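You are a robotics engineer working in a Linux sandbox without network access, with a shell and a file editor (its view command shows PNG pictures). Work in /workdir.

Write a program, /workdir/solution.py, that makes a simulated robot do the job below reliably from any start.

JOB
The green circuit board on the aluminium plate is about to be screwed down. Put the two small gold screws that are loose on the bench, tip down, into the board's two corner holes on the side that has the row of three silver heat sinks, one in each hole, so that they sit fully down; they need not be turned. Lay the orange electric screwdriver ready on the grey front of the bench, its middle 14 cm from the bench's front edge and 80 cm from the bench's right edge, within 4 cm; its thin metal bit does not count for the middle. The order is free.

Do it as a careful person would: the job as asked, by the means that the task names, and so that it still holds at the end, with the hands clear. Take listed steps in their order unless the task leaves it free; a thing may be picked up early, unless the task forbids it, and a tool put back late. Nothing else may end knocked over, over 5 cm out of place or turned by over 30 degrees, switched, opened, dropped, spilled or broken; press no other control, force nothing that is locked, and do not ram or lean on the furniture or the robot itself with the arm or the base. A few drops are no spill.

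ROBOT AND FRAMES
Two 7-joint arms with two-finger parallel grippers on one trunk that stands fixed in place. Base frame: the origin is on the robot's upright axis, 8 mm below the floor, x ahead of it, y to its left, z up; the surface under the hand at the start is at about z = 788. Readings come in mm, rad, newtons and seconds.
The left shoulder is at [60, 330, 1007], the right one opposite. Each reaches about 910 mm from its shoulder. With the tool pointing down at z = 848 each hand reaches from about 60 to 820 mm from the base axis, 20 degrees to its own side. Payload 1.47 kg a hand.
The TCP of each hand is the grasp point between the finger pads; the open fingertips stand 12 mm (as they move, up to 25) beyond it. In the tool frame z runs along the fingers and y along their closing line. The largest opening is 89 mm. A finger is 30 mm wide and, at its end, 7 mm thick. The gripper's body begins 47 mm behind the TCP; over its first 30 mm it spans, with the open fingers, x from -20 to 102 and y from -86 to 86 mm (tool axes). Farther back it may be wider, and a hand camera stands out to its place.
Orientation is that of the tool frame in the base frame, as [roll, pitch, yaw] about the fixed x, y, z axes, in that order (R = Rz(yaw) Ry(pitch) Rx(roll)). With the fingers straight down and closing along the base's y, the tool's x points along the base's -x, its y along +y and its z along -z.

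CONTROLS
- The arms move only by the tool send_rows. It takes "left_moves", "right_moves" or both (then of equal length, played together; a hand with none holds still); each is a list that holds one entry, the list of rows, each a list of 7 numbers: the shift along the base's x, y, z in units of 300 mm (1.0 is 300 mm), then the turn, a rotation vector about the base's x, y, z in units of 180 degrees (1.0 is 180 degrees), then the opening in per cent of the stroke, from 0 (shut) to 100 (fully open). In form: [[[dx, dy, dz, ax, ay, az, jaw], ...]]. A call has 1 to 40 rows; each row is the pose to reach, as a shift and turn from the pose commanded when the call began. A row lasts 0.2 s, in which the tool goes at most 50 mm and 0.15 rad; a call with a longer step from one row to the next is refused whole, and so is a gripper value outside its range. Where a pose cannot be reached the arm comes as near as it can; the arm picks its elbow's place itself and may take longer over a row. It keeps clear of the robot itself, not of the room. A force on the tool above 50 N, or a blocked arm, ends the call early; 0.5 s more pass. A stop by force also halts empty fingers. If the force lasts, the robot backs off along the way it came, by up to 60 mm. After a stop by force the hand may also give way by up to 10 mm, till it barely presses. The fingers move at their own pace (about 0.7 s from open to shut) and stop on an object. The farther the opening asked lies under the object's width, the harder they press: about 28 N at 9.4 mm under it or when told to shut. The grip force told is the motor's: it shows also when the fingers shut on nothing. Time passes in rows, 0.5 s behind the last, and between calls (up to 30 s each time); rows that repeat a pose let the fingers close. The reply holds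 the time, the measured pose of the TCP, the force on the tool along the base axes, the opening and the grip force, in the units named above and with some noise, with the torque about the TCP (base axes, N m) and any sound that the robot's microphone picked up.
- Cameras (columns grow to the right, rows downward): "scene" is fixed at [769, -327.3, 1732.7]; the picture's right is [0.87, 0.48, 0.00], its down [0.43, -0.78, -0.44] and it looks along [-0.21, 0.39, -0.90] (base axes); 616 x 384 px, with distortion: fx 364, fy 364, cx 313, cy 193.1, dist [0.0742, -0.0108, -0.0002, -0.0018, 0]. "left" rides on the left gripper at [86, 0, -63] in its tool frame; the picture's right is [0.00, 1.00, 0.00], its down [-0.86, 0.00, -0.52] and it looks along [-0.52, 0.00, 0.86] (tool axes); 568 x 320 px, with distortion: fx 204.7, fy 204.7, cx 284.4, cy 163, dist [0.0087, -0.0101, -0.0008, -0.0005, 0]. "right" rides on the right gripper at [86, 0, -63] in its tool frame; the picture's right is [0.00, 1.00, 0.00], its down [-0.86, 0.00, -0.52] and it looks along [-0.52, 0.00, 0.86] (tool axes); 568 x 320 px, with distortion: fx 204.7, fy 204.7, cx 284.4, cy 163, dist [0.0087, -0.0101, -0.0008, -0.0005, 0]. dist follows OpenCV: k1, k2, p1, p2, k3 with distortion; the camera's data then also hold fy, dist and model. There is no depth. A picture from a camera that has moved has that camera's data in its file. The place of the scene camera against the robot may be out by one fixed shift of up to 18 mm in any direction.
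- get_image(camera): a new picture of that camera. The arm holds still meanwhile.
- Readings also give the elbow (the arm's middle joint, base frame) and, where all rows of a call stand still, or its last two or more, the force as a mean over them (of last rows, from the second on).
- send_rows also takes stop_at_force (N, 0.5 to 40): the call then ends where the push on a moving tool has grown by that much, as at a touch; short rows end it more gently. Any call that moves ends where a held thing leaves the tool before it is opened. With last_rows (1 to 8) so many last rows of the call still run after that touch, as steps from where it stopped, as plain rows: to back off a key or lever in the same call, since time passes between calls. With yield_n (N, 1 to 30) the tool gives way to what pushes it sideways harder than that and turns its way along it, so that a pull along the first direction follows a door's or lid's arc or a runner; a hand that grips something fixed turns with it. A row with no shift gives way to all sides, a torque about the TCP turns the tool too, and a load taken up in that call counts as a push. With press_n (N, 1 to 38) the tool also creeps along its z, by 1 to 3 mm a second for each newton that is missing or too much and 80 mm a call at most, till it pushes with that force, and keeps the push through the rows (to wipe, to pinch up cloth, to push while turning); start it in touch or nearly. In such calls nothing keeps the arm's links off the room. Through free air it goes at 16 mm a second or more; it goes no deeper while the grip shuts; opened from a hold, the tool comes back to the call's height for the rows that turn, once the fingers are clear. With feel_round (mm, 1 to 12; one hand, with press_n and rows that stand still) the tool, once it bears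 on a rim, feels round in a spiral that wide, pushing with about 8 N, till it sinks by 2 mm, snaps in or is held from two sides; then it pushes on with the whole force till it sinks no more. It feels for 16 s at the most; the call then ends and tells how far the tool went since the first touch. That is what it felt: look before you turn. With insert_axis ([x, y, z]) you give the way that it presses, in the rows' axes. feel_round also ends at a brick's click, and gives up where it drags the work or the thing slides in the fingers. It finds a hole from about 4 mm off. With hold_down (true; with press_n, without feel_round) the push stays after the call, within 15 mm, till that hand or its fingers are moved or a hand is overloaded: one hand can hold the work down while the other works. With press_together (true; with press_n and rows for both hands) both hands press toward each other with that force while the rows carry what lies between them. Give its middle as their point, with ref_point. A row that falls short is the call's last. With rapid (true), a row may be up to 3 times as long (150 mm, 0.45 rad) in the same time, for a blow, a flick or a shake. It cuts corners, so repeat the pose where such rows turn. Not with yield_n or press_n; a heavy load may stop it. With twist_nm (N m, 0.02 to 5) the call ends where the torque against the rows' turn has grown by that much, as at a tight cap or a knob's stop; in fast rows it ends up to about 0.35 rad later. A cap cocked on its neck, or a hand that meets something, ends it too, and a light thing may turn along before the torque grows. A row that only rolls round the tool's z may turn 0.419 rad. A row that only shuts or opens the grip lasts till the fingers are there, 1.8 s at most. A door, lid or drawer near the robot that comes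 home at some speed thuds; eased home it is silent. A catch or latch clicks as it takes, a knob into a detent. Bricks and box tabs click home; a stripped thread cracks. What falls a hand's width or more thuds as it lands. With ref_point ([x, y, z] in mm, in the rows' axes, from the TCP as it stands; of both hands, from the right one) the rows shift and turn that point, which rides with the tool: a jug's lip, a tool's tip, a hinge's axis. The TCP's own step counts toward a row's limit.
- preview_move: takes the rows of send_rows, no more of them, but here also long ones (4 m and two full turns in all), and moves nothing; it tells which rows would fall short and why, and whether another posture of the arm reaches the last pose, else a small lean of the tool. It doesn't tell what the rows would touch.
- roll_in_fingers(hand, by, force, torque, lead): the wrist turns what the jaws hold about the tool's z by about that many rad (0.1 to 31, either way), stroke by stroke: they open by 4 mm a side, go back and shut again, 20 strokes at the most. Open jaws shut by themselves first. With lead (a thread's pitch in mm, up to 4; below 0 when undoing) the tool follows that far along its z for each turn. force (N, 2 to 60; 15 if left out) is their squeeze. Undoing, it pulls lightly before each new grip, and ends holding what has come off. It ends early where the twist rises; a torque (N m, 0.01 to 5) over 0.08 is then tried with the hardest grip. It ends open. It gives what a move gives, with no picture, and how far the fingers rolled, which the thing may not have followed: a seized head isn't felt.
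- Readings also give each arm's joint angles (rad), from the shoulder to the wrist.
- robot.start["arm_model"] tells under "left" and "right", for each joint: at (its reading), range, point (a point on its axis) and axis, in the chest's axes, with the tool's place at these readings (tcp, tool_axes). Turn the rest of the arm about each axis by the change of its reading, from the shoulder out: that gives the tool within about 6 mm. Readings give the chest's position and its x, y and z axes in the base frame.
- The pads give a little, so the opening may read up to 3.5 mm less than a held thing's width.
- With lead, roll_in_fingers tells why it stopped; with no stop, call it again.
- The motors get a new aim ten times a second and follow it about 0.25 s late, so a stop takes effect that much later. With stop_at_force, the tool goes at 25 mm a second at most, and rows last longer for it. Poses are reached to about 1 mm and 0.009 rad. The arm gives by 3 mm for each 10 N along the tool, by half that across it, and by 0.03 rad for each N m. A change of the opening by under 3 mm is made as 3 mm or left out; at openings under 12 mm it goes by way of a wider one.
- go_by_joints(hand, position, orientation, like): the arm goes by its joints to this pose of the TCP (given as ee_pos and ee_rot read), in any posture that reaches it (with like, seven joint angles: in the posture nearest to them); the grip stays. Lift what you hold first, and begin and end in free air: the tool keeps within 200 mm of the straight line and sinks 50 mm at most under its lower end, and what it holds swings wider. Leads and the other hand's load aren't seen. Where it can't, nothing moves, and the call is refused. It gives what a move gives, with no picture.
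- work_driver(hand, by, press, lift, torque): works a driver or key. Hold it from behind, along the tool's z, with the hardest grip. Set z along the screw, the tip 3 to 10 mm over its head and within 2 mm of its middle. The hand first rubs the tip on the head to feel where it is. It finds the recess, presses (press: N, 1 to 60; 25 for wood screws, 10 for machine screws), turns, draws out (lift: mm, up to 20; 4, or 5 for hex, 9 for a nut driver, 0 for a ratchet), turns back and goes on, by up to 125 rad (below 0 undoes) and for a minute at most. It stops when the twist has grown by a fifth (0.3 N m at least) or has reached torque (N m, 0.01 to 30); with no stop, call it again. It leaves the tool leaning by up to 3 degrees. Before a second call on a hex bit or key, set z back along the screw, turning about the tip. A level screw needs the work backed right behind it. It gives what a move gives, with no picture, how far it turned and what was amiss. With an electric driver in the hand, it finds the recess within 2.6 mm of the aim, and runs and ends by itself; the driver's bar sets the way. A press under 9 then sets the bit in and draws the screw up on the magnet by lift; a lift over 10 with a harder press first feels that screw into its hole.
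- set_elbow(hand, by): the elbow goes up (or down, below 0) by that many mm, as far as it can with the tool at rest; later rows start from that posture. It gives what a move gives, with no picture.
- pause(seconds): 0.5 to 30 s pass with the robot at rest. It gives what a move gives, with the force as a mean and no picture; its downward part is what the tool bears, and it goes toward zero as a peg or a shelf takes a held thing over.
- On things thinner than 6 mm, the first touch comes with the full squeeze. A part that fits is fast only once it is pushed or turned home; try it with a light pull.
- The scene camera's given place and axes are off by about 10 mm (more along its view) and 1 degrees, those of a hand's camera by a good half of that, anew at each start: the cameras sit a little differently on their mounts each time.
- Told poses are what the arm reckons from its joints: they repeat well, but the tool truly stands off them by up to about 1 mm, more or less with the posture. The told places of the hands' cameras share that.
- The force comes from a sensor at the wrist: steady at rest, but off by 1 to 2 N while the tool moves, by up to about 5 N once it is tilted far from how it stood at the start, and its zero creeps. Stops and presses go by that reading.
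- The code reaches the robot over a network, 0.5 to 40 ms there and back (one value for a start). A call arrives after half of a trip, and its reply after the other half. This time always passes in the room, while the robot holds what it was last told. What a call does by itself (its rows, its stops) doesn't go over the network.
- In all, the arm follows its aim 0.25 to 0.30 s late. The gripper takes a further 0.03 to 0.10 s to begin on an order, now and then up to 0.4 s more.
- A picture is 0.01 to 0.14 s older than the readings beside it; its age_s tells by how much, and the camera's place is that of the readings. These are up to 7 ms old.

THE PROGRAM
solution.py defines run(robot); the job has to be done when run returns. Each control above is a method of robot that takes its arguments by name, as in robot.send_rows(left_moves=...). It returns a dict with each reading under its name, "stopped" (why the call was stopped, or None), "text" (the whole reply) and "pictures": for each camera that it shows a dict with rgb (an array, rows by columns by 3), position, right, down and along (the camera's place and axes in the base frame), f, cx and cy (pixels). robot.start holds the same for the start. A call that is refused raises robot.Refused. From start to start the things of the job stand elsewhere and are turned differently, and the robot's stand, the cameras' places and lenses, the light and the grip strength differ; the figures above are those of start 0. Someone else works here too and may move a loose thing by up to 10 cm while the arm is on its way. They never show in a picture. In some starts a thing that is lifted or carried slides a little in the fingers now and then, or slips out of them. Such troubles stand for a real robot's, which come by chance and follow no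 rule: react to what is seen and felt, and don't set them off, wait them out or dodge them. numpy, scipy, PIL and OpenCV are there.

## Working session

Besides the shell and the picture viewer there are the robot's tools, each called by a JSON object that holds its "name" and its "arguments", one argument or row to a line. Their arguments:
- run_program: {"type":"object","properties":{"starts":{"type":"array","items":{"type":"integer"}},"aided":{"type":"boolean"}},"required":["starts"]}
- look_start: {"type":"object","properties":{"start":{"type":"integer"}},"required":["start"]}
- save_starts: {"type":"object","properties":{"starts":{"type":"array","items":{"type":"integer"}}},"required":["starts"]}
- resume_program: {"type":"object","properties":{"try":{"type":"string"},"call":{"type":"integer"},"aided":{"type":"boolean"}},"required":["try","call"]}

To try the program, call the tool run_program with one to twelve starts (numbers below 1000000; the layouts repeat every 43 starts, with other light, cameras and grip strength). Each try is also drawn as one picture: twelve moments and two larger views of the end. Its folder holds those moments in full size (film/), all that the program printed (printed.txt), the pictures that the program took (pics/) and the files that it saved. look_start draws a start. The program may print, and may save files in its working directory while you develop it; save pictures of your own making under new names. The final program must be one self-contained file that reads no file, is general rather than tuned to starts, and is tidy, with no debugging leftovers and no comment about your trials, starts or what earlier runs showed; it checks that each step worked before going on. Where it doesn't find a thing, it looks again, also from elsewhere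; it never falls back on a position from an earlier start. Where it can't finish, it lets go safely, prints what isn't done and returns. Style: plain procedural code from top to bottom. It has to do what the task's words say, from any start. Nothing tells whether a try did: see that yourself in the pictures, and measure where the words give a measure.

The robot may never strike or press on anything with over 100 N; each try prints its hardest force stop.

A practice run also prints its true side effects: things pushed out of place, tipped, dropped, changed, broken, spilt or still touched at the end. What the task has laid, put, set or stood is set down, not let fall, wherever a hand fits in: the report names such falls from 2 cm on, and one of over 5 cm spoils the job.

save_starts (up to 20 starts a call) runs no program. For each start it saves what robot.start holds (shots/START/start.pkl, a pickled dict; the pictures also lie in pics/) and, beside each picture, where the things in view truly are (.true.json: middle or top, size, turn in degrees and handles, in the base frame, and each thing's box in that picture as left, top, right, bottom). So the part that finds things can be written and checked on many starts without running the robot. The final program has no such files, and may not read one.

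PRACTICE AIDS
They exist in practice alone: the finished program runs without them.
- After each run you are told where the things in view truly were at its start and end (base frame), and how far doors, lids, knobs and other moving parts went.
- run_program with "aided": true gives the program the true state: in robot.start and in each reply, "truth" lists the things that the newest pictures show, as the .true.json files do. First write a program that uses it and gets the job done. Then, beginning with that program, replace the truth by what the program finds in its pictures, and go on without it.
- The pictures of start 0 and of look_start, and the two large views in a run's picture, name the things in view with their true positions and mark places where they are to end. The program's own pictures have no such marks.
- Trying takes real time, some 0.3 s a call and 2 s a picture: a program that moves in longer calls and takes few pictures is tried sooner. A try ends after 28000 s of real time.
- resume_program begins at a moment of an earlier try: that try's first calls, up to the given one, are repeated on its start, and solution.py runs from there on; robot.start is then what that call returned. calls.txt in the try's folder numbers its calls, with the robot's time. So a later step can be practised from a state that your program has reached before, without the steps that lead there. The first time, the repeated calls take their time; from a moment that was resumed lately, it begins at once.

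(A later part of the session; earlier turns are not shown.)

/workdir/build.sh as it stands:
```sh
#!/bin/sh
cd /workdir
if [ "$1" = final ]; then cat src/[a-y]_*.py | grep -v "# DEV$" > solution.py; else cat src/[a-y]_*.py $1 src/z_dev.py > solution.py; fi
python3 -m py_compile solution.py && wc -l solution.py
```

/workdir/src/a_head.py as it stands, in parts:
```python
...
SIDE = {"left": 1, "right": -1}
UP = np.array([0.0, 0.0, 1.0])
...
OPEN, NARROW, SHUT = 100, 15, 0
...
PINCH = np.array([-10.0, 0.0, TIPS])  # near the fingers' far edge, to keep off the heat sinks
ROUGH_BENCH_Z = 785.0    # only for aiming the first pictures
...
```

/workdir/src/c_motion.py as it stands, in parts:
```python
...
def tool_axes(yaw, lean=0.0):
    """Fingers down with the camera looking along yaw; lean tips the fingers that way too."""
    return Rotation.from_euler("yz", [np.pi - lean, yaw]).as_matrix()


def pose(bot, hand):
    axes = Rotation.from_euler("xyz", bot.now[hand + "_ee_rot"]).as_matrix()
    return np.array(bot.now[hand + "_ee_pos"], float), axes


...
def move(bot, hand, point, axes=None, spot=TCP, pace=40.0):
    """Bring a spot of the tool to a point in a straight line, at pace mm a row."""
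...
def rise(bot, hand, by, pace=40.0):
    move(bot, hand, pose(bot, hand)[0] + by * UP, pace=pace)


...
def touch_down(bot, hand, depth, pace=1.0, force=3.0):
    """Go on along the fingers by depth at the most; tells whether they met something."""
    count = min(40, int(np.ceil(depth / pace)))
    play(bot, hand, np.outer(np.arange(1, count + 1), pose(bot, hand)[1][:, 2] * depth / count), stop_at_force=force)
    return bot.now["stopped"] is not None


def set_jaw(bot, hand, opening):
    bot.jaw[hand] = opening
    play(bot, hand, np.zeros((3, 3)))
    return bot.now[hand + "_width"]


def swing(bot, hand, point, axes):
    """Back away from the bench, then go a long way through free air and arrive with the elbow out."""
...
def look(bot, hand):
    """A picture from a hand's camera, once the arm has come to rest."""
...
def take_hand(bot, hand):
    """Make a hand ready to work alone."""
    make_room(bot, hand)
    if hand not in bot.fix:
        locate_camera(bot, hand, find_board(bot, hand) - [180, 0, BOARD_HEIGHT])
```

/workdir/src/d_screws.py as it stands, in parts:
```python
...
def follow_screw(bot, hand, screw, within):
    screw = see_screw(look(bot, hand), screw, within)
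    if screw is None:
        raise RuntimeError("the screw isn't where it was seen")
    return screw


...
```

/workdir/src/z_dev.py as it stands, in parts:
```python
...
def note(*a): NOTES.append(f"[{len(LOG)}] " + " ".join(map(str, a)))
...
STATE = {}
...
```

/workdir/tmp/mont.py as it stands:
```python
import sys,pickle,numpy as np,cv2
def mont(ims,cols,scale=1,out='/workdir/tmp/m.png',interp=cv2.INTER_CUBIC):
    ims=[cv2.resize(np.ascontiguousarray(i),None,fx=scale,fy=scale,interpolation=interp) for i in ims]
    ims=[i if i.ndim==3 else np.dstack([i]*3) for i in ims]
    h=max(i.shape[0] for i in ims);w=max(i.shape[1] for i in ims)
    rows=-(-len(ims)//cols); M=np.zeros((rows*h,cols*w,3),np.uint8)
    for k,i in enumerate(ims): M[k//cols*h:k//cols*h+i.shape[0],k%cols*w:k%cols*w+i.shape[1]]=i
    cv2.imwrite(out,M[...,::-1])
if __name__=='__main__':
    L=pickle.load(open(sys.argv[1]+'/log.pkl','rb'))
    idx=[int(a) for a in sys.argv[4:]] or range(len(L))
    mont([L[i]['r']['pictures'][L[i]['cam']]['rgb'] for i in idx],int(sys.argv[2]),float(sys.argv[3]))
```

```bash
cd /workdir && cat src/d_screws.py src/e_driver.py src/f_run.py src/z_dev.py
```

```text
# ---------------------------------------------------------------- the screws

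def find_holes(bot, hand):
    """The row of holes before the three heat sinks, first from high up and then from close by."""
    middle = find_board(bot, hand)
    for height, lean, sinks_in_view in ((130, 0.5, True), (60, 0.35, False)):
        for back, aside in ((30, 0), (45, 25), (35, -25)):
            move(bot, hand, middle + [-back, aside, height], tool_axes(0, lean))
            pic = look(bot, hand)
            holes = see_hole_row(pic, middle)
            if holes is not None and (not sinks_in_view or count_heat_sinks(pic, holes) == 3):
                break
        else:
            raise RuntimeError("no row of holes is to be seen before three heat sinks")
        middle = holes[1]
    bot.bench_z = middle[2] - BOARD_HEIGHT
    return holes


def look_sidelong(bot, hole):
    """A picture of a corner hole from before the board's middle, in which height shows as a shift."""
    move(bot, hole.hand, hole.place, hole.axes, PINCH + [-35, 0, 25], pace=20)
    move(bot, hole.hand, hole.place, hole.axes, PINCH + [-65, 80 * hole.side, 25], pace=20)
    return look(bot, hole.hand)


def measure_hole(bot, corner):
    """The exact place of a hole, seen between the fingertips while they rest on the board."""
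    if bot.row is None:
        take_hand(bot, "left")
        bot.row = find_holes(bot, "left")
    place, yaw = bot.row[CORNERS[corner]], board_yaw(bot.row)
    hand = min(SIDE, key=lambda hand: max(REACH - 30, from_shoulder(hand, place)[0]))
    distance, direction = from_shoulder(hand, place)
    axes = tool_axes(yaw, lean=max(0.0, distance - REACH) / (WRIST_TO_TIPS * np.cos(direction - yaw)))
    take_hand(bot, hand)
    swing(bot, hand, place + [-120, 0, 170], axes)
    set_jaw(bot, hand, NARROW)
    move(bot, hand, place, axes, PINCH + [-30, 0, 35])
    pic = look(bot, hand)
    place = see_hole(pic, place, 5)
    if place is not None:
        move(bot, hand, place, axes, PINCH + [-1, 0, 7], pace=10)
        if touch_down(bot, hand, 12):
            pic = look(bot, hand)
            place[2] = where(bot, hand, PINCH + [5, 0, 0])[2] - RIM
            place = see_hole(pic, place, 5)
            rise(bot, hand, 10)
            if place is not None:
                hole = SimpleNamespace(hand=hand, place=place, axes=axes, side=SIDE[corner])
                hole.sidelong = see_hole(look_sidelong(bot, hole), place, 7)
                if hole.sidelong is not None:
                    bot.bench_z = place[2] - BOARD_HEIGHT
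                    return hole
    bot.row = None
    raise RuntimeError("the hole isn't where it was seen")


def find_screw(bot, hole):
    """Of the loose screws before the board, the one farthest to a hole's side."""
    yaw = board_yaw(bot.row)
    for offset in ((-150, 50, 170), (-70, 130, 160), (-70, -70, 160), (-240, 150, 170), (-240, -70, 170)):
        swing(bot, hole.hand, bot.row[1] + level_axes(yaw) @ offset, tool_axes(yaw))
        loose = []
        for screw in see_screws(look(bot, hole.hand), bot.bench_z + HEAD_HEIGHT):
            ahead, aside, _ = (screw - bot.row[1]) @ level_axes(yaw)
            if -380 < ahead < 0 and -250 < aside < 310:
                loose.append((aside * hole.side, screw))
        if loose:
            return max(loose, key=lambda entry: entry[0])[1]
    raise RuntimeError("no loose screw is to be seen")


def follow_screw(bot, hand, screw, within):
    screw = see_screw(look(bot, hand), screw, within)
    if screw is None:
        raise RuntimeError("the screw isn't where it was seen")
    return screw


def pinch_screw(bot, hand, screw, axes):
    """Pinch a standing screw by its washer, with the fingertips on the ground beside it.

    Gives the grip's place in the tool frame, or None where the fingers got no hold.
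    """
    move(bot, hand, screw + 15 * UP, axes, PINCH, pace=20)
    screw = follow_screw(bot, hand, screw, 8)
    for _ in range(6):
        move(bot, hand, screw + 3.5 * UP, axes, PINCH, pace=5)
        settle(bot, hand, screw + 3.5 * UP, PINCH)
        if not touch_down(bot, hand, 9, 0.7):
            raise RuntimeError("the fingers found no ground beside the screw")
        screw[2] = where(bot, hand, PINCH)[2] + HEAD_HEIGHT
        screw = follow_screw(bot, hand, screw, 6)
        tcp, now = pose(bot, hand)
        x, y, _ = (screw - tcp) @ now
        if abs(x - PINCH[0]) < 1.2 and abs(y) < 0.35:
            break
    if 6 < set_jaw(bot, hand, SHUT) < 8:
        return np.array([x, 0, TIPS])
    set_jaw(bot, hand, NARROW)
    return None


def fetch_screw(bot, hole):
    """Bring a loose screw before a hole. Gives the grip's place in the tool frame."""
    hand, axes = hole.hand, tool_axes(board_yaw(bot.row))
    screw = find_screw(bot, hole)
    move(bot, hand, screw, axes, spot=[0, 0, 90])
    grip = pinch_screw(bot, hand, follow_screw(bot, hand, screw, 20), axes)
    if grip is None:
        raise RuntimeError("the fingers got no hold of the screw")
    rise(bot, hand, 12, pace=3)
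    rise(bot, hand, 28)
    move(bot, hand, hole.place, axes, grip + [-110, 0, 30], pace=20)
    if see_slide(look(bot, hand), where(bot, hand, grip), axes) > 2:
        raise RuntimeError("the screw slid in the fingers")
    return grip


def insert_screw(bot, hole, grip):
    """Lower the shank into the hole till the fingers rest on the board, and let go."""
    hand = hole.hand
    move(bot, hand, hole.place, hole.axes, grip + [-15, 0, SHANK + 14], pace=20)
    move(bot, hand, hole.place, hole.axes, grip + [0, 0, SHANK + 4], pace=5)
    for height in [SHANK + 2] + [RIM + 3] * 5:
        settle(bot, hand, hole.place, grip + [0, 0, height])
        touched = touch_down(bot, hand, height + 3, 0.7)
        miss = where(bot, hand, grip) - hole.place
        if np.abs(miss[:2]).max() < 0.4:
            break
    if not touched or np.abs(miss - RIM * UP).max() > 2.5:
        rise(bot, hand, 20, pace=5)
        move(bot, hand, hole.place, hole.axes, grip + [-110, 0, 25], pace=20)
        raise RuntimeError("the screw didn't go down into the hole")
    set_jaw(bot, hand, NARROW)
    rise(bot, hand, 12, pace=3)


def tend_hole(bot, corner):
    """True where a screw is seen fully down in a corner hole; else puts one in."""
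    if corner not in bot.holes:
        bot.holes[corner] = measure_hole(bot, corner)
    hole = bot.holes[corner]
    hand = hole.hand
    if np.linalg.norm(pose(bot, hand)[0] - hole.place) > 130:
        take_hand(bot, hand)
        swing(bot, hand, hole.place + [-120, 0, 170], hole.axes)
        set_jaw(bot, hand, NARROW)
    pic = look_sidelong(bot, hole)
    sidelong = see_screw(pic, hole.sidelong, 10)
    if sidelong is None:
        if see_hole(pic, hole.sidelong, 2.5) is None:
            del bot.holes[corner]
            raise RuntimeError("neither the hole nor a screw is where the hole was")
        insert_screw(bot, hole, fetch_screw(bot, hole))
        return False
    move(bot, hand, hole.place, hole.axes, PINCH + [-35, 0, 25], pace=20)
    move(bot, hand, hole.place, hole.axes, PINCH + [0, 0, 14], pace=20)
    screw = follow_screw(bot, hand, hole.place, 12)
    back, aside, _ = (screw - hole.place) @ hole.axes
    raised = ((sidelong - hole.sidelong) @ hole.axes[:, 1] - aside) * hole.side
    note("seat", corner, round(back, 1), round(aside, 1), round(raised, 1))  # DEV
    if -3 < back < 1 and abs(aside) < 1.7 and raised < 1.7:
        return True
    grip = pinch_screw(bot, hand, screw + 2 * hole.axes[:, 0] + 2 * UP, hole.axes)
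    if grip is not None:
        rise(bot, hand, 15, pace=3)
        insert_screw(bot, hole, grip)
        return False
    rise(bot, hand, 12, pace=3)
    return np.hypot(back + 1, aside) < 2.5  # its washer lies below the fingers' reach: it is down


# ---------------------------------------------------------------- the driver

def find_driver_place(bot):
    """Where the driver's middle belongs, measured from the bench's corner, and the bench's yaw."""
    for x in (430, 350, 500):
        pics = []
        for y in (-200, -480, -750):
            swing(bot, "right", [x, y, bot.bench_z + 290], tool_axes(-np.pi / 2, 0.15))
            pics.append(look(bot, "right"))
        found = see_bench_corner(pics, bot.bench_z)
        if found is not None:
            corner, yaw = found
            return corner + level_axes(yaw) @ [FROM_FRONT, FROM_RIGHT, DRIVER_RADIUS], yaw
    raise RuntimeError("the bench's front right corner is nowhere to be seen")


def find_driver(bot, around):
    for ahead, aside, yaw in ((120, -60, -1.2), (0, 40, -1.5), (200, -200, -0.8), (60, -260, -1.5), (120, 120, -1.0)):
        swing(bot, "right", around + [ahead, aside, 220], tool_axes(yaw))
        found = see_driver(look(bot, "right"), bot.bench_z)
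        if found is not None:
            return found
    raise RuntimeError("the electric driver is nowhere to be seen")


def follow_driver(bot, middle, yaw):
    """Hover along the driver, with the camera over its middle, till it is seen right there."""
    for _ in range(4):
        move(bot, "right", middle, tool_axes(yaw + np.pi), spot=[40, 0, 130])
        found = see_driver(look(bot, "right"), bot.bench_z)
        if found is None:
            break
        if np.linalg.norm(found[0] - middle) < 15 and heading(yaw) @ heading(found[1]) > 0.99:
            return found
        middle, yaw = found
    raise RuntimeError("the driver isn't where it was seen")


def tend_driver(bot):
    """True where the driver is seen in its place; else lays it there, along the front edge."""
    hand = "right"
    take_hand(bot, hand)
    if bot.driver_place is None:
        bot.driver_place = find_driver_place(bot)
    place, bench_yaw = bot.driver_place
    middle, yaw = find_driver(bot, place)
    set_jaw(bot, hand, OPEN)
    middle, yaw = follow_driver(bot, middle, yaw)
    if np.linalg.norm(middle - place) < 15:
        return True

    grip = np.array([GRIP_TO_MIDDLE, 0, 6])  # the driver's middle in the tool frame
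    move(bot, hand, middle + 55 * UP, tool_axes(yaw + np.pi), grip)
    found = see_driver(look(bot, hand), bot.bench_z)
    if found is None or np.any(np.abs((found[0] - middle) @ level_axes(yaw)) > [20, 8, 1]):
        raise RuntimeError("the driver isn't where it was seen")
    move(bot, hand, middle + 30 * UP, spot=grip)
    if touch_down(bot, hand, 30, pace=4, force=6):
        raise RuntimeError("the fingers met something beside the driver")
    if not 33 < set_jaw(bot, hand, SHUT) < 52:
        raise RuntimeError("the fingers got no hold of the driver")

    rise(bot, hand, 14, pace=4)
    overshoot = max(0.0, (middle - place) @ heading(bench_yaw) - 50)  # drawn clear of the board before it turns
    move(bot, hand, middle - overshoot * heading(bench_yaw) + 14 * UP, spot=grip, pace=15)
    move(bot, hand, place + 14 * UP, tool_axes(bench_yaw - np.pi / 2), grip, pace=15)
    touch_down(bot, hand, 18, force=8)
    set_jaw(bot, hand, OPEN)
    rise(bot, hand, 50, pace=10)
    return False


# ---------------------------------------------------------------- the job

def see_through(bot, tend, *arguments):
    """Repeat a part of the job till it is seen to be done. Gives None then, else what was amiss."""
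    for _ in range(TRIES):
        try:
            if tend(bot, *arguments):
                return None
            trouble = "it wasn't seen to be in place"
        except (RuntimeError, bot.robot.Refused) as error:
            trouble = str(error)
            note("TROUBLE", trouble)  # DEV
            let_go(bot)
    return trouble


def run(robot):
    bot = SimpleNamespace(robot=robot, now=robot.start, jaw=dict.fromkeys(SIDE, OPEN), gain={}, fix={},
                          bench_z=ROUGH_BENCH_Z, row=None, holes={}, driver_place=None)
    screws = [(f"the screw for the {corner} corner hole", tend_hole, corner) for corner in CORNERS]
    troubles = {}
    for name, *part in screws + [("the electric driver", tend_driver)] + screws:
        troubles[name] = see_through(bot, *part)
    troubles["taking the hands clear"] = see_through(bot, lambda bot: make_room(bot) is None)
    for name, trouble in troubles.items():
        if trouble:
            print(f"Not done: {name} ({trouble}).")


# ==== DEV ====
import pickle, sys, traceback, time
np.set_printoptions(precision=2, suppress=True, linewidth=200)
LOG = []; NOTES = []
def note(*a): NOTES.append(f"[{len(LOG)}] " + " ".join(map(str, a)))
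class Proxy:
    def __init__(s, r): s._r = r; s.start = r.start; s.Refused = r.Refused; s.last = {k: v for k, v in r.start.items() if k not in ('pictures',)}
    def __getattr__(s, name):
        f = getattr(s._r, name)
        def call(**kw):
            st = [fr.name for fr in traceback.extract_stack()[:-1] if fr.name not in ('wrapped', '<module>')]
            st = '>'.join(st[st.index('run') + 2:])
            try: r = f(**kw)
            except s.Refused as e:
                LOG.append(dict(name=name, kw=kw, st=st, refused=str(e), last=s.last)); raise
            if name != 'get_image': s.last = {k: v for k, v in r.items() if k != 'pictures'}
            LOG.append(dict(name=name, kw=kw, st=st, r=r, last=s.last, cam=kw.get('camera')))
            return r
        return call
STATE = {}
def trace(name):
    f = globals()[name]
    def wrapped(*a, **k):
        if a and hasattr(a[0], "robot"): STATE['bot'] = a[0]
        r = f(*a, **k); note(name, [x for x in a if isinstance(x, str)], '->', repr(r).replace('\n', '').replace('array', '').replace('  ', '')[:200]); STATE.setdefault(name, []).append((len(LOG), [x for x in a if isinstance(x, (str, np.ndarray, float, int)) or hasattr(x, "side")], r)); return r
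    globals()[name] = wrapped
for n in 'find_holes count_heat_sinks measure_hole find_screw pinch_screw see_slide insert_screw find_driver_place see_driver'.split():
    if n in globals(): trace(n)
_run = run
def run(robot):
    try: _run(Proxy(robot))
    except Exception as e:
        note(traceback.format_exc()); print('EXC', repr(e))
    finally:
        b = STATE.pop('bot', None)
        if b: STATE['fix'] = b.fix; STATE['gain'] = b.gain
        STATE['truth'] = robot.start.get('truth')
        pickle.dump((LOG, STATE), open('log.pkl', 'wb')); open('notes.txt', 'w').write('\n'.join(NOTES) + '\n')
```

```bash
cd /workdir && cat tmp/exp1.py tmp/common.py tmp/sum.py tmp/log.py tmp/pics.py
```

```text
def run(robot):
    bot = SimpleNamespace(robot=robot, now=robot.start, jaw=dict.fromkeys(SIDE, OPEN), gain={}, fix={},
                          bench_z=ROUGH_BENCH_Z, row=None, holes={}, driver_place=None)
    hole = measure_hole(bot, "left"); hand = hole.hand; axes = hole.axes
    screw = find_screw(bot, hole)
    def tr(near):
        T = [t for t in robot.get_image(camera=hand)['truth'] if t['name'] == 'board screw']
        t = min(T, key=lambda t: np.linalg.norm(t['centre'] - near)); return np.array(t['centre']), t['tilt'], t['yaw']
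    out = []
    for k, h in enumerate([2.5] * 24 + [8] * 4 + [20] * 3 + [40] * 4):
        move(bot, hand, screw, axes, spot=[0, 0, 90])
        s0, t0, y0 = tr(screw)
        if t0 > 20: break
        screw[:2] = s0[:2]
        grip = pinch_screw(bot, hand, screw, axes)
        rise(bot, hand, h, pace=3)
        a = tr(screw)
        set_jaw(bot, hand, NARROW)
        b = tr(screw)
        rise(bot, hand, 12, pace=3)
        c = tr(screw)
        note('EXP', h, grip is not None, a[0] - s0, a[1], '>', b[0] - s0, b[1], b[2] - a[2], '>', c[0] - s0, c[1], c[2] - a[2])
import sys,glob,json; sys.path.insert(0,'/workdir/tmp')
from mont import *
for f in sorted(glob.glob('/workdir/src/[a-y]_*.py')): exec(compile(open(f).read(),f,'exec'))
np.set_printoptions(precision=3,suppress=True,linewidth=200)
def truth(r,name): return [t for t in r['truth'] if t['name']==name]
def prep(p,wb=None,fix=None):
    p=dict(p); p['fix']=np.zeros(3) if fix is None else fix; p['colour']=p['rgb']*(np.ones(3,np.float32) if wb is None else wb); return p
exec(open('/workdir/tmp/common.py').read())
np.set_printoptions(precision=1)
for d in sorted(glob.glob(f'/workdir/runs/{sys.argv[1]}_start*'),key=lambda d:int(d.split('start')[1])):
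    L,ST=pickle.load(open(d+'/log.pkl','rb')); N=open(d+'/notes.txt').read().split('\n')
    T=[t for l in L if l['name']=='get_image' for t in l['r'].get('truth',[])]
    out=f"{d.split('start')[1]}: t={L[-1]['last']['time']:.0f}"
    if T:
        last=lambda n:[t for t in T if t['name']==n][-1]
        o=np.array(last('grey bench front')['top']); H=[np.array(last(f'near {c} screw hole')['top']) for c in('left','right')]
        q=H[1]-o; B=level_axes(np.arctan2(q[1],q[0])-np.arctan2(-231,239))
        for h in H:
            s=[t for t in T if t['name']=='board screw' and np.linalg.norm(t['centre']-h)<40]
            out+=f" {(s[-1]['centre']-h).astype(int)}t{s[-1]['tilt']}" if s else ' none'
        dr=last('electric screwdriver'); out+=f" drv {((dr['centre']-o)@B-[0,-280,22]).round()} tilt {dr['tilt']}"
        if 'find_driver_place' in ST: out+=f" goal {((ST['find_driver_place'][0][2][0]-o)@B-[0,-280,22]).round()}"
    out+=f" sinks {[r[2] for r in ST.get('count_heat_sinks',[])]} slide {[round(float(r[2]),1) for r in ST.get('see_slide',[])]} seat "+'|'.join(n.split(' ',2)[2].replace('eft','').replace('ight','') for n in N if ' seat ' in n)
    print(out)
    for n in N:
        if 'TROUBLE' in n or 'Error' in n: print('    ',n[:170])
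import sys,pickle,numpy as np
from scipy.spatial.transform import Rotation
np.set_printoptions(precision=1,suppress=True,linewidth=220)
L,ST=pickle.load(open('/workdir/runs/'+sys.argv[1]+'/log.pkl','rb'))
a,b=(int(sys.argv[2]),int(sys.argv[3])) if len(sys.argv)>2 else (0,len(L))
for i,l in enumerate(L):
    if not a<=i<b or l['name']=='pause': continue
    kw=l['kw']; h=kw.get('hand') or kw.get('camera') or ('left' if 'left_moves' in kw else 'right'); r=l['last']
    if 'refused' in l: print(i,l['st'],'REFUSED',l['refused']); continue
    P=np.array(r[h+'_ee_pos']); R=Rotation.from_euler('xyz',r[h+'_ee_rot']).as_matrix()
    st='>'.join(l['st'].replace('>play','').split('>')[-2:])
    if l['name']=='get_image':
        t=[t for t in l['r'].get('truth',[]) if t['name']=='board screw' and np.linalg.norm(t['centre']-P)<100]
        print(i,st,[(x['centre'],x['tilt'],((x['centre']-P)@R).round(1).tolist()) for x in t])
    else: print(i,st,h[0],P,'F',np.array(r[h+'_force']),'w',r[h+'_width'],(r['stopped'] or '')[:20], *( [np.round(r[h+'_joint angles'],2).tolist()] if len(sys.argv)>4 else []))
import sys; sys.path.insert(0,'/workdir/tmp')
from mont import *
# run cols scale crop idx...
L,ST=pickle.load(open('/workdir/runs/'+sys.argv[1]+'/log.pkl','rb'))
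idx=[int(a) for a in sys.argv[5:]] or [i for i,l in enumerate(L) if l['name']=='get_image']
sc=float(sys.argv[3]); ims=[]
for i in idx:
    im=L[i]['r']['pictures'][L[i]['cam']]['rgb']
    if sys.argv[4]=='c': im=im[160:260,235:335]
    im=cv2.resize(im,None,fx=sc,fy=sc,interpolation=cv2.INTER_CUBIC); cv2.putText(im,str(i),(3,14),0,.5,(255,255,0),1); ims.append(im)
mont(ims,int(sys.argv[2]))
```

```bash
cd /workdir && ls runs | tail -30; cat runs/011_start14/notes.txt | cut -c1-250; python3 tmp/log.py 011_start14 35 70; cat tmp/mont.py
```

```text
006_start11
006_start2
006_start3
006_start4
006_start5
006_start6
006_start7
006_start8
006_start9
007_start0
007_start1
007_start2
008_start0
008_start1
008_start11
009_start0
009_start10
009_start11
009_start3
009_start4
009_start5
009_start6
009_start7
009_start8
009_start9
010_start12
010_start13
010_start14
010_start9
011_start14
[20] count_heat_sinks [] -> 3
[23] find_holes ['left'] -> ([[656.16, 278.15, 801.36], [666.18, 194.44, 801.36], [675.21, 112.24, 801.36]])
[39] measure_hole ['left'] -> namespace(hand='left', place=([656.36, 276.35, 802.19]), axes=([[-0.99, -0.11,0.], [-0.11,0.99,0.], [-0.,0., -1.]]), side=1, sidelong=([655.26, 276.85, 802.19]))
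[44] find_screw [] -> ([455.35, 356.77, 792.49])
[71] pinch_screw ['left'] -> ([-10.08, 0.,24.7 ])
[77] EXP 2.5 True [0. 0. 2.] 0 > [-20.   1.   8.] 180 -15.0 > [-20.   1.   8.] 180 -15.0
35 look_sidelong>move l [611.7 270.7 852.1] F [ 0.7  0.1 -0.2] w 12.8 
36 look_sidelong>move l [591.5 189.1 851.5] F [ 0.7  0.4 -0.2] w 12.8 
38 look_sidelong>look []
39 rise>move l [591.4 188.8 877.2] F [ 0.4 -0.1 -0.1] w 12.8 
40 swing>move l [552.4 188.7 970.7] F [ 0.7  0.4 -0.2] w 12.8 
41 find_screw>swing l [511.2 226.9 971.2] F [0.5 0.1 0.2] w 12.8 
43 find_screw>look []
44 move l [455.1 356.4 882.9] F [0.4 0.1 0.1] w 12.8 
45 tr [([458.0, 354.0, 788.0], 0, [-2.6, -2.7, 94.9])]
46 pinch_screw>move l [447.9 354.2 832.1] F [0.3 0.1 0.1] w 12.8 
48 follow_screw>look [([458.0, 354.0, 788.0], 0, [-9.9, -1.3, 44.5])]
49 pinch_screw>move l [446.5 353.8 819.9] F [ 0.3  0.1 -0.1] w 12.8 
50 pinch_screw>settle l [446.3 355.3 820.3] F [ 0.3  0.  -0.2] w 12.8 
51 pinch_screw>settle l [445.5 354.7 821. ] F [ 0.4 -0.1 -0.1] w 12.8 
52 pinch_screw>settle l [446.5 355.2 821. ] F [ 0.5  0.2 -0.3] w 12.8 
53 pinch_screw>settle l [445.7 354.7 820.9] F [ 0.7 -0.1  0. ] w 12.8 
54 pinch_screw>settle l [446.3 355.3 820. ] F [ 0.5  0.1 -0.1] w 12.8 
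55 pinch_screw>settle l [447.  354.4 820.8] F [ 0.3 -0.2 -0.2] w 12.8 
56 pinch_screw>settle l [445.7 354.9 820.5] F [0.6 0.3 0. ] w 12.8 
57 pinch_screw>settle l [446.2 356.  820.5] F [ 0.4  0.  -0.1] w 12.8 
58 pinch_screw>touch_down l [446.  354.9 814.9] F [0.4 0.1 0.1] w 12.8 stopped in row 11 (l
60 follow_screw>look [([458.0, 354.0, 788.0], 0, [-11.8, -2.1, 27.0])]
61 pinch_screw>move l [448.2 355.7 819.2] F [ 0.3  0.  -0.2] w 12.8 
62 pinch_screw>settle l [448.4 355.5 819.1] F [ 0.2  0.1 -0.4] w 12.8 
63 pinch_screw>settle l [447.8 354.8 819.5] F [ 0.3  0.  -0.3] w 12.8 
64 pinch_screw>settle l [447.9 354.8 819.1] F [ 0.4 -0.1 -0.2] w 12.8 
65 pinch_screw>settle l [448.3 355.5 819.8] F [ 0.3  0.  -0.3] w 12.8 
66 pinch_screw>settle l [447.8 355.  818.8] F [ 0.4  0.  -0.3] w 12.8 
67 pinch_screw>touch_down l [448.  355.1 814.7] F [0.3 0.  0.3] w 12.8 stopped in row 8 (le
69 follow_screw>look [([458.0, 354.0, 788.0], 0, [-9.8, -2.3, 26.7])]
import sys,pickle,numpy as np,cv2
def mont(ims,cols,scale=1,out='/workdir/tmp/m.png',interp=cv2.INTER_CUBIC):
    ims=[cv2.resize(np.ascontiguousarray(i),None,fx=scale,fy=scale,interpolation=interp) for i in ims]
    ims=[i if i.ndim==3 else np.dstack([i]*3) for i in ims]
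    h=max(i.shape[0] for i in ims);w=max(i.shape[1] for i in ims)
    rows=-(-len(ims)//cols); M=np.zeros((rows*h,cols*w,3),np.uint8)
    for k,i in enumerate(ims): M[k//cols*h:k//cols*h+i.shape[0],k%cols*w:k%cols*w+i.shape[1]]=i
    cv2.imwrite(out,M[...,::-1])
if __name__=='__main__':
    L=pickle.load(open(sys.argv[1]+'/log.pkl','rb'))
    idx=[int(a) for a in sys.argv[4:]] or range(len(L))
    mont([L[i]['r']['pictures'][L[i]['cam']]['rgb'] for i in idx],int(sys.argv[2]),float(sys.argv[3]))
```

```bash
cd /workdir && python3 - <<'E'
import pickle
L,ST=pickle.load(open('runs/011_start14/log.pkl','rb'))
for i in range(66,len(L)):
    l=L[i]; print(i,l['name'],l['st'][-25:],l['r'].get('time'),l['r'].get('left_width'),l['r'].get('left_grasp_force'),l['r'].get('left_ee_pos'),[(t['centre'],t['tilt'],t['yaw']) for t in l['r'].get('truth',[]) if t['name']=='board screw' and abs(t['centre'][1]-354)<50 and t['centre'][0]<500], list(l['r'].get('pictures',{})))
print(L[73]['r']['text']); print([t for t in L[72]['r']['truth'] if t['name']=='board screw'][0])
E
```

```text
66 send_rows pinch_screw>settle>play 81.3 12.8 0.1 [447.8, 355.0, 818.8] [([458.0, 354.0, 788.0], 0, -86.0)] []
67 send_rows nch_screw>touch_down>play 83.4 12.8 0.1 [448.0, 355.1, 814.7] [([458.0, 354.0, 788.0], 0, -86.0)] []
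68 pause h_screw>follow_screw>look 84.5 12.8 0.1 [448.0, 355.1, 814.7] [([458.0, 354.0, 788.0], 0, -86.0)] []
69 get_image h_screw>follow_screw>look None None None None [([458.0, 354.0, 788.0], 0, -86.0)] ['left']
70 send_rows pinch_screw>set_jaw>play 85.9 7.1 28.2 [447.9, 355.1, 814.7] [([458.0, 354.0, 788.0], 0, -86.0)] []
71 send_rows rise>move>play 86.6 7.1 28.0 [447.9, 355.4, 816.8] [([458.0, 354.0, 790.0], 0, -86.0)] []
72 get_image tr None None None None [([458.0, 354.0, 790.0], 0, -86.0)] ['left']
73 send_rows set_jaw>play 88.0 13.3 0.2 [447.9, 355.4, 816.9] [([438.0, 355.0, 796.0], 179, -101.0)] []
74 get_image tr None None None None [([438.0, 355.0, 796.0], 180, -101.0)] ['left']
75 send_rows rise>move>play 89.5 13.3 0.1 [447.6, 355.5, 829.6] [([438.0, 355.0, 796.0], 180, -101.0)] []
76 get_image tr None None None None [([438.0, 355.0, 796.0], 180, -101.0)] ['left']
77 send_rows move>play 90.5 13.3 0.1 [458.3, 353.2, 882.4] [([438.0, 355.0, 796.0], 180, -101.0)] []
78 get_image tr None None None None [([438.0, 355.0, 796.0], 180, -101.0)] ['left']
time: 88.0
left_ee_pos: [447.9, 355.4, 816.9]
left_ee_rot: [3.138, -0.002, -3.027]
left_force: [0.3, 0.0, -0.3]
left_mean force: [0.33, 0.0, -0.35]
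left_torque: [0.0, 0.05, 0.0]
left_width: 13.3
left_grasp_force: 0.2
left_joint angles: [-1.613, 0.887, 1.59, 2.438, -1.075, 1.084, -2.321]
left_elbow: [103.1, 559.0, 1192.8]
right_ee_pos: [329.9, -450.0, 1059.8]
right_ee_rot: [3.142, -0.003, 2.344]
right_force: [0.2, 0.0, -0.3]
right_mean force: [0.24, -0.05, -0.23]
right_torque: [-0.01, 0.04, 0.01]
right_width: 88.7
right_grasp_force: 0.1
right_joint angles: [-2.241, 1.082, 2.4, 2.267, -0.651, 1.772, -2.0]
right_elbow: [-62.1, -541.2, 1178.9]
left joints allow a turn about the tool's z of: [0.873, -6.283]
chest position: [0.1, 0.1, 1007.0]
chest axes: [[1.0, 0.0, 0.0], [0.0, 1.0, 0.0], [0.0, 0.0, 1.0]]
heard: thud
{'name': 'board screw', 'centre': [458.0, 354.0, 790.0], 'size': [7.0, 7.0, 13.0], 'yaw': -86.0, 'tilt': 0, 'foot_top_z': [784.0, 797.0]}
```

```bash
cd /workdir && cat > tmp/exp2.py <<'E'
def jaws(bot, hand, seq):
    rows = [[0, 0, 0, 0, 0, 0, j] for j in seq]
    bot.jaw[hand] = seq[-1]
    bot.now = bot.robot.send_rows(**{hand + "_moves": [rows]})
    return bot.now[hand + '_width']
STYLES = dict(
    base=(0, 2.5, [15] * 3),
    low=(0, 0, [15] * 3),
    light=(6, 2.5, [15] * 3),
    ramp=(0, 2.5, [3.5] * 2 + [7] * 2 + [10.5] * 2 + [15] * 2),
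    wide=(0, 2.5, [40] * 3))
def run(robot):
    bot = SimpleNamespace(robot=robot, now=robot.start, jaw=dict.fromkeys(SIDE, OPEN), gain={}, fix={},
                          bench_z=ROUGH_BENCH_Z, row=None, holes={}, driver_place=None)
    hand = 'left'; take_hand(bot, hand); axes = tool_axes(0)
    o = np.array([t for t in robot.start['truth'] if t['name'] == 'grey bench front'][0]['top']); bot.bench_z = o[2]
    S = [np.array(t['centre']) for t in robot.start['truth'] if t['name'] == 'board screw' and t['centre'][2] < o[2] + 1 and t['tilt'] < 5]
    def tr(near):
        T = [t for t in bot.now['truth'] if t['name'] == 'board screw']
        if not T: return np.zeros(3), -1, 0
        t = min(T, key=lambda t: np.linalg.norm(t['centre'] - near)); return np.array(t['centre']), t['tilt'], t['yaw']
    out = STATE['out'] = []
    rng = np.random.default_rng(int(o[0] * 7 + o[1] + 1000)); names = list(STYLES)
    if len(S) < 2:
        swing(bot, hand, o + [0, -50, 200], axes); look(bot, hand); bot.now = robot.pause(seconds=.5)
        S = [np.array(t['centre']) for t in bot.now['truth'] if t['name'] == 'board screw' and t['centre'][2] < o[2] + 1 and t['tilt'] < 5]
    for s in S[:2]:
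        swing(bot, hand, s + 170 * UP, axes); set_jaw(bot, hand, NARROW); low = None
        try:
            for k in range(40):
                if low is None:
                    screw = np.array([s[0], s[1], o[2] + 1])
                    move(bot, hand, screw, axes, spot=[0, 0, 60])
                    move(bot, hand, screw + 15 * UP, axes, PINCH, pace=20)
                    screw = follow_screw(bot, hand, screw, 8)
                    move(bot, hand, screw + 3.5 * UP, axes, PINCH, pace=5)
                    touch_down(bot, hand, 9, .7); low = pose(bot, hand)[0]; s0 = tr(s)[0]
                else:
                    move(bot, hand, low + 4 * UP, axes); touch_down(bot, hand, 7, .7)
                name = names[rng.integers(len(names))]; g, h, seq = STYLES[name]
                w = jaws(bot, hand, [g] * 3); f = bot.now[hand + '_grasp_force']
                rise(bot, hand, 8, pace=3)
                if h: move(bot, hand, low + h * UP, axes, pace=2)
                else: touch_down(bot, hand, 11, .7)
                a = tr(s); z = pose(bot, hand)[0][2] - low[2]
                jaws(bot, hand, seq); b = tr(s); heard = 'thud' in bot.now['text']
                if seq[-1] != NARROW: set_jaw(bot, hand, NARROW)
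                out.append(dict(name=name, w=w, f=f, z=z, a=a[0] - s0, d=b[0] - a[0], tilt=b[1], dyaw=b[2] - a[2], thud=heard))
                s = b[0]
                if b[1] > 20 or b[1] < 0 or np.linalg.norm(s - s0) > 80: break
                if np.linalg.norm((s - s0)[:2]) > 1.5: low = None; rise(bot, hand, 15)
        except RuntimeError as e: note('TROUBLE', e)
E
./build.sh tmp/exp2.py
cat > tmp/st.py <<'E'
import sys,glob,pickle,numpy as np,collections
R=collections.defaultdict(list)
for p in sys.argv[1:]:
  for d in sorted(glob.glob(f'/workdir/runs/{p}_start*')):
    L,ST=pickle.load(open(d+'/log.pkl','rb')); O=ST.get('out',[])
    print(d[-8:],len(O),[(k,o['name'],o['d'].astype(int).tolist(),o['tilt'],'T'*o['thud']) for k,o in enumerate(O) if np.linalg.norm(o['d'][:2])>1.5 or o['tilt']>5],[n[:80] for n in open(d+'/notes.txt') if 'TROUB' in n or 'Error' in n])
    for o in O: R[o['name']].append(o)
for n,O in R.items():
    d=np.array([np.linalg.norm(o['d'][:2]) for o in O]); y=np.array([abs((o['dyaw']+180)%360-180) for o in O])
    print(n,len(O),'moved>1.5',(d>1.5).sum(),'>5',(d>5).sum(),'tilt',sum(o['tilt']>5 for o in O),'yaw>3',(y>3).sum(),'w',np.mean([o['w'] for o in O]).round(2),'f',np.mean([o['f'] for o in O]).round(1),'z',np.mean([o['z'] for o in O]).round(1),'held',np.mean([o['a'][2] for o in O]).round(1))
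E
```

```text
823 solution.py
```

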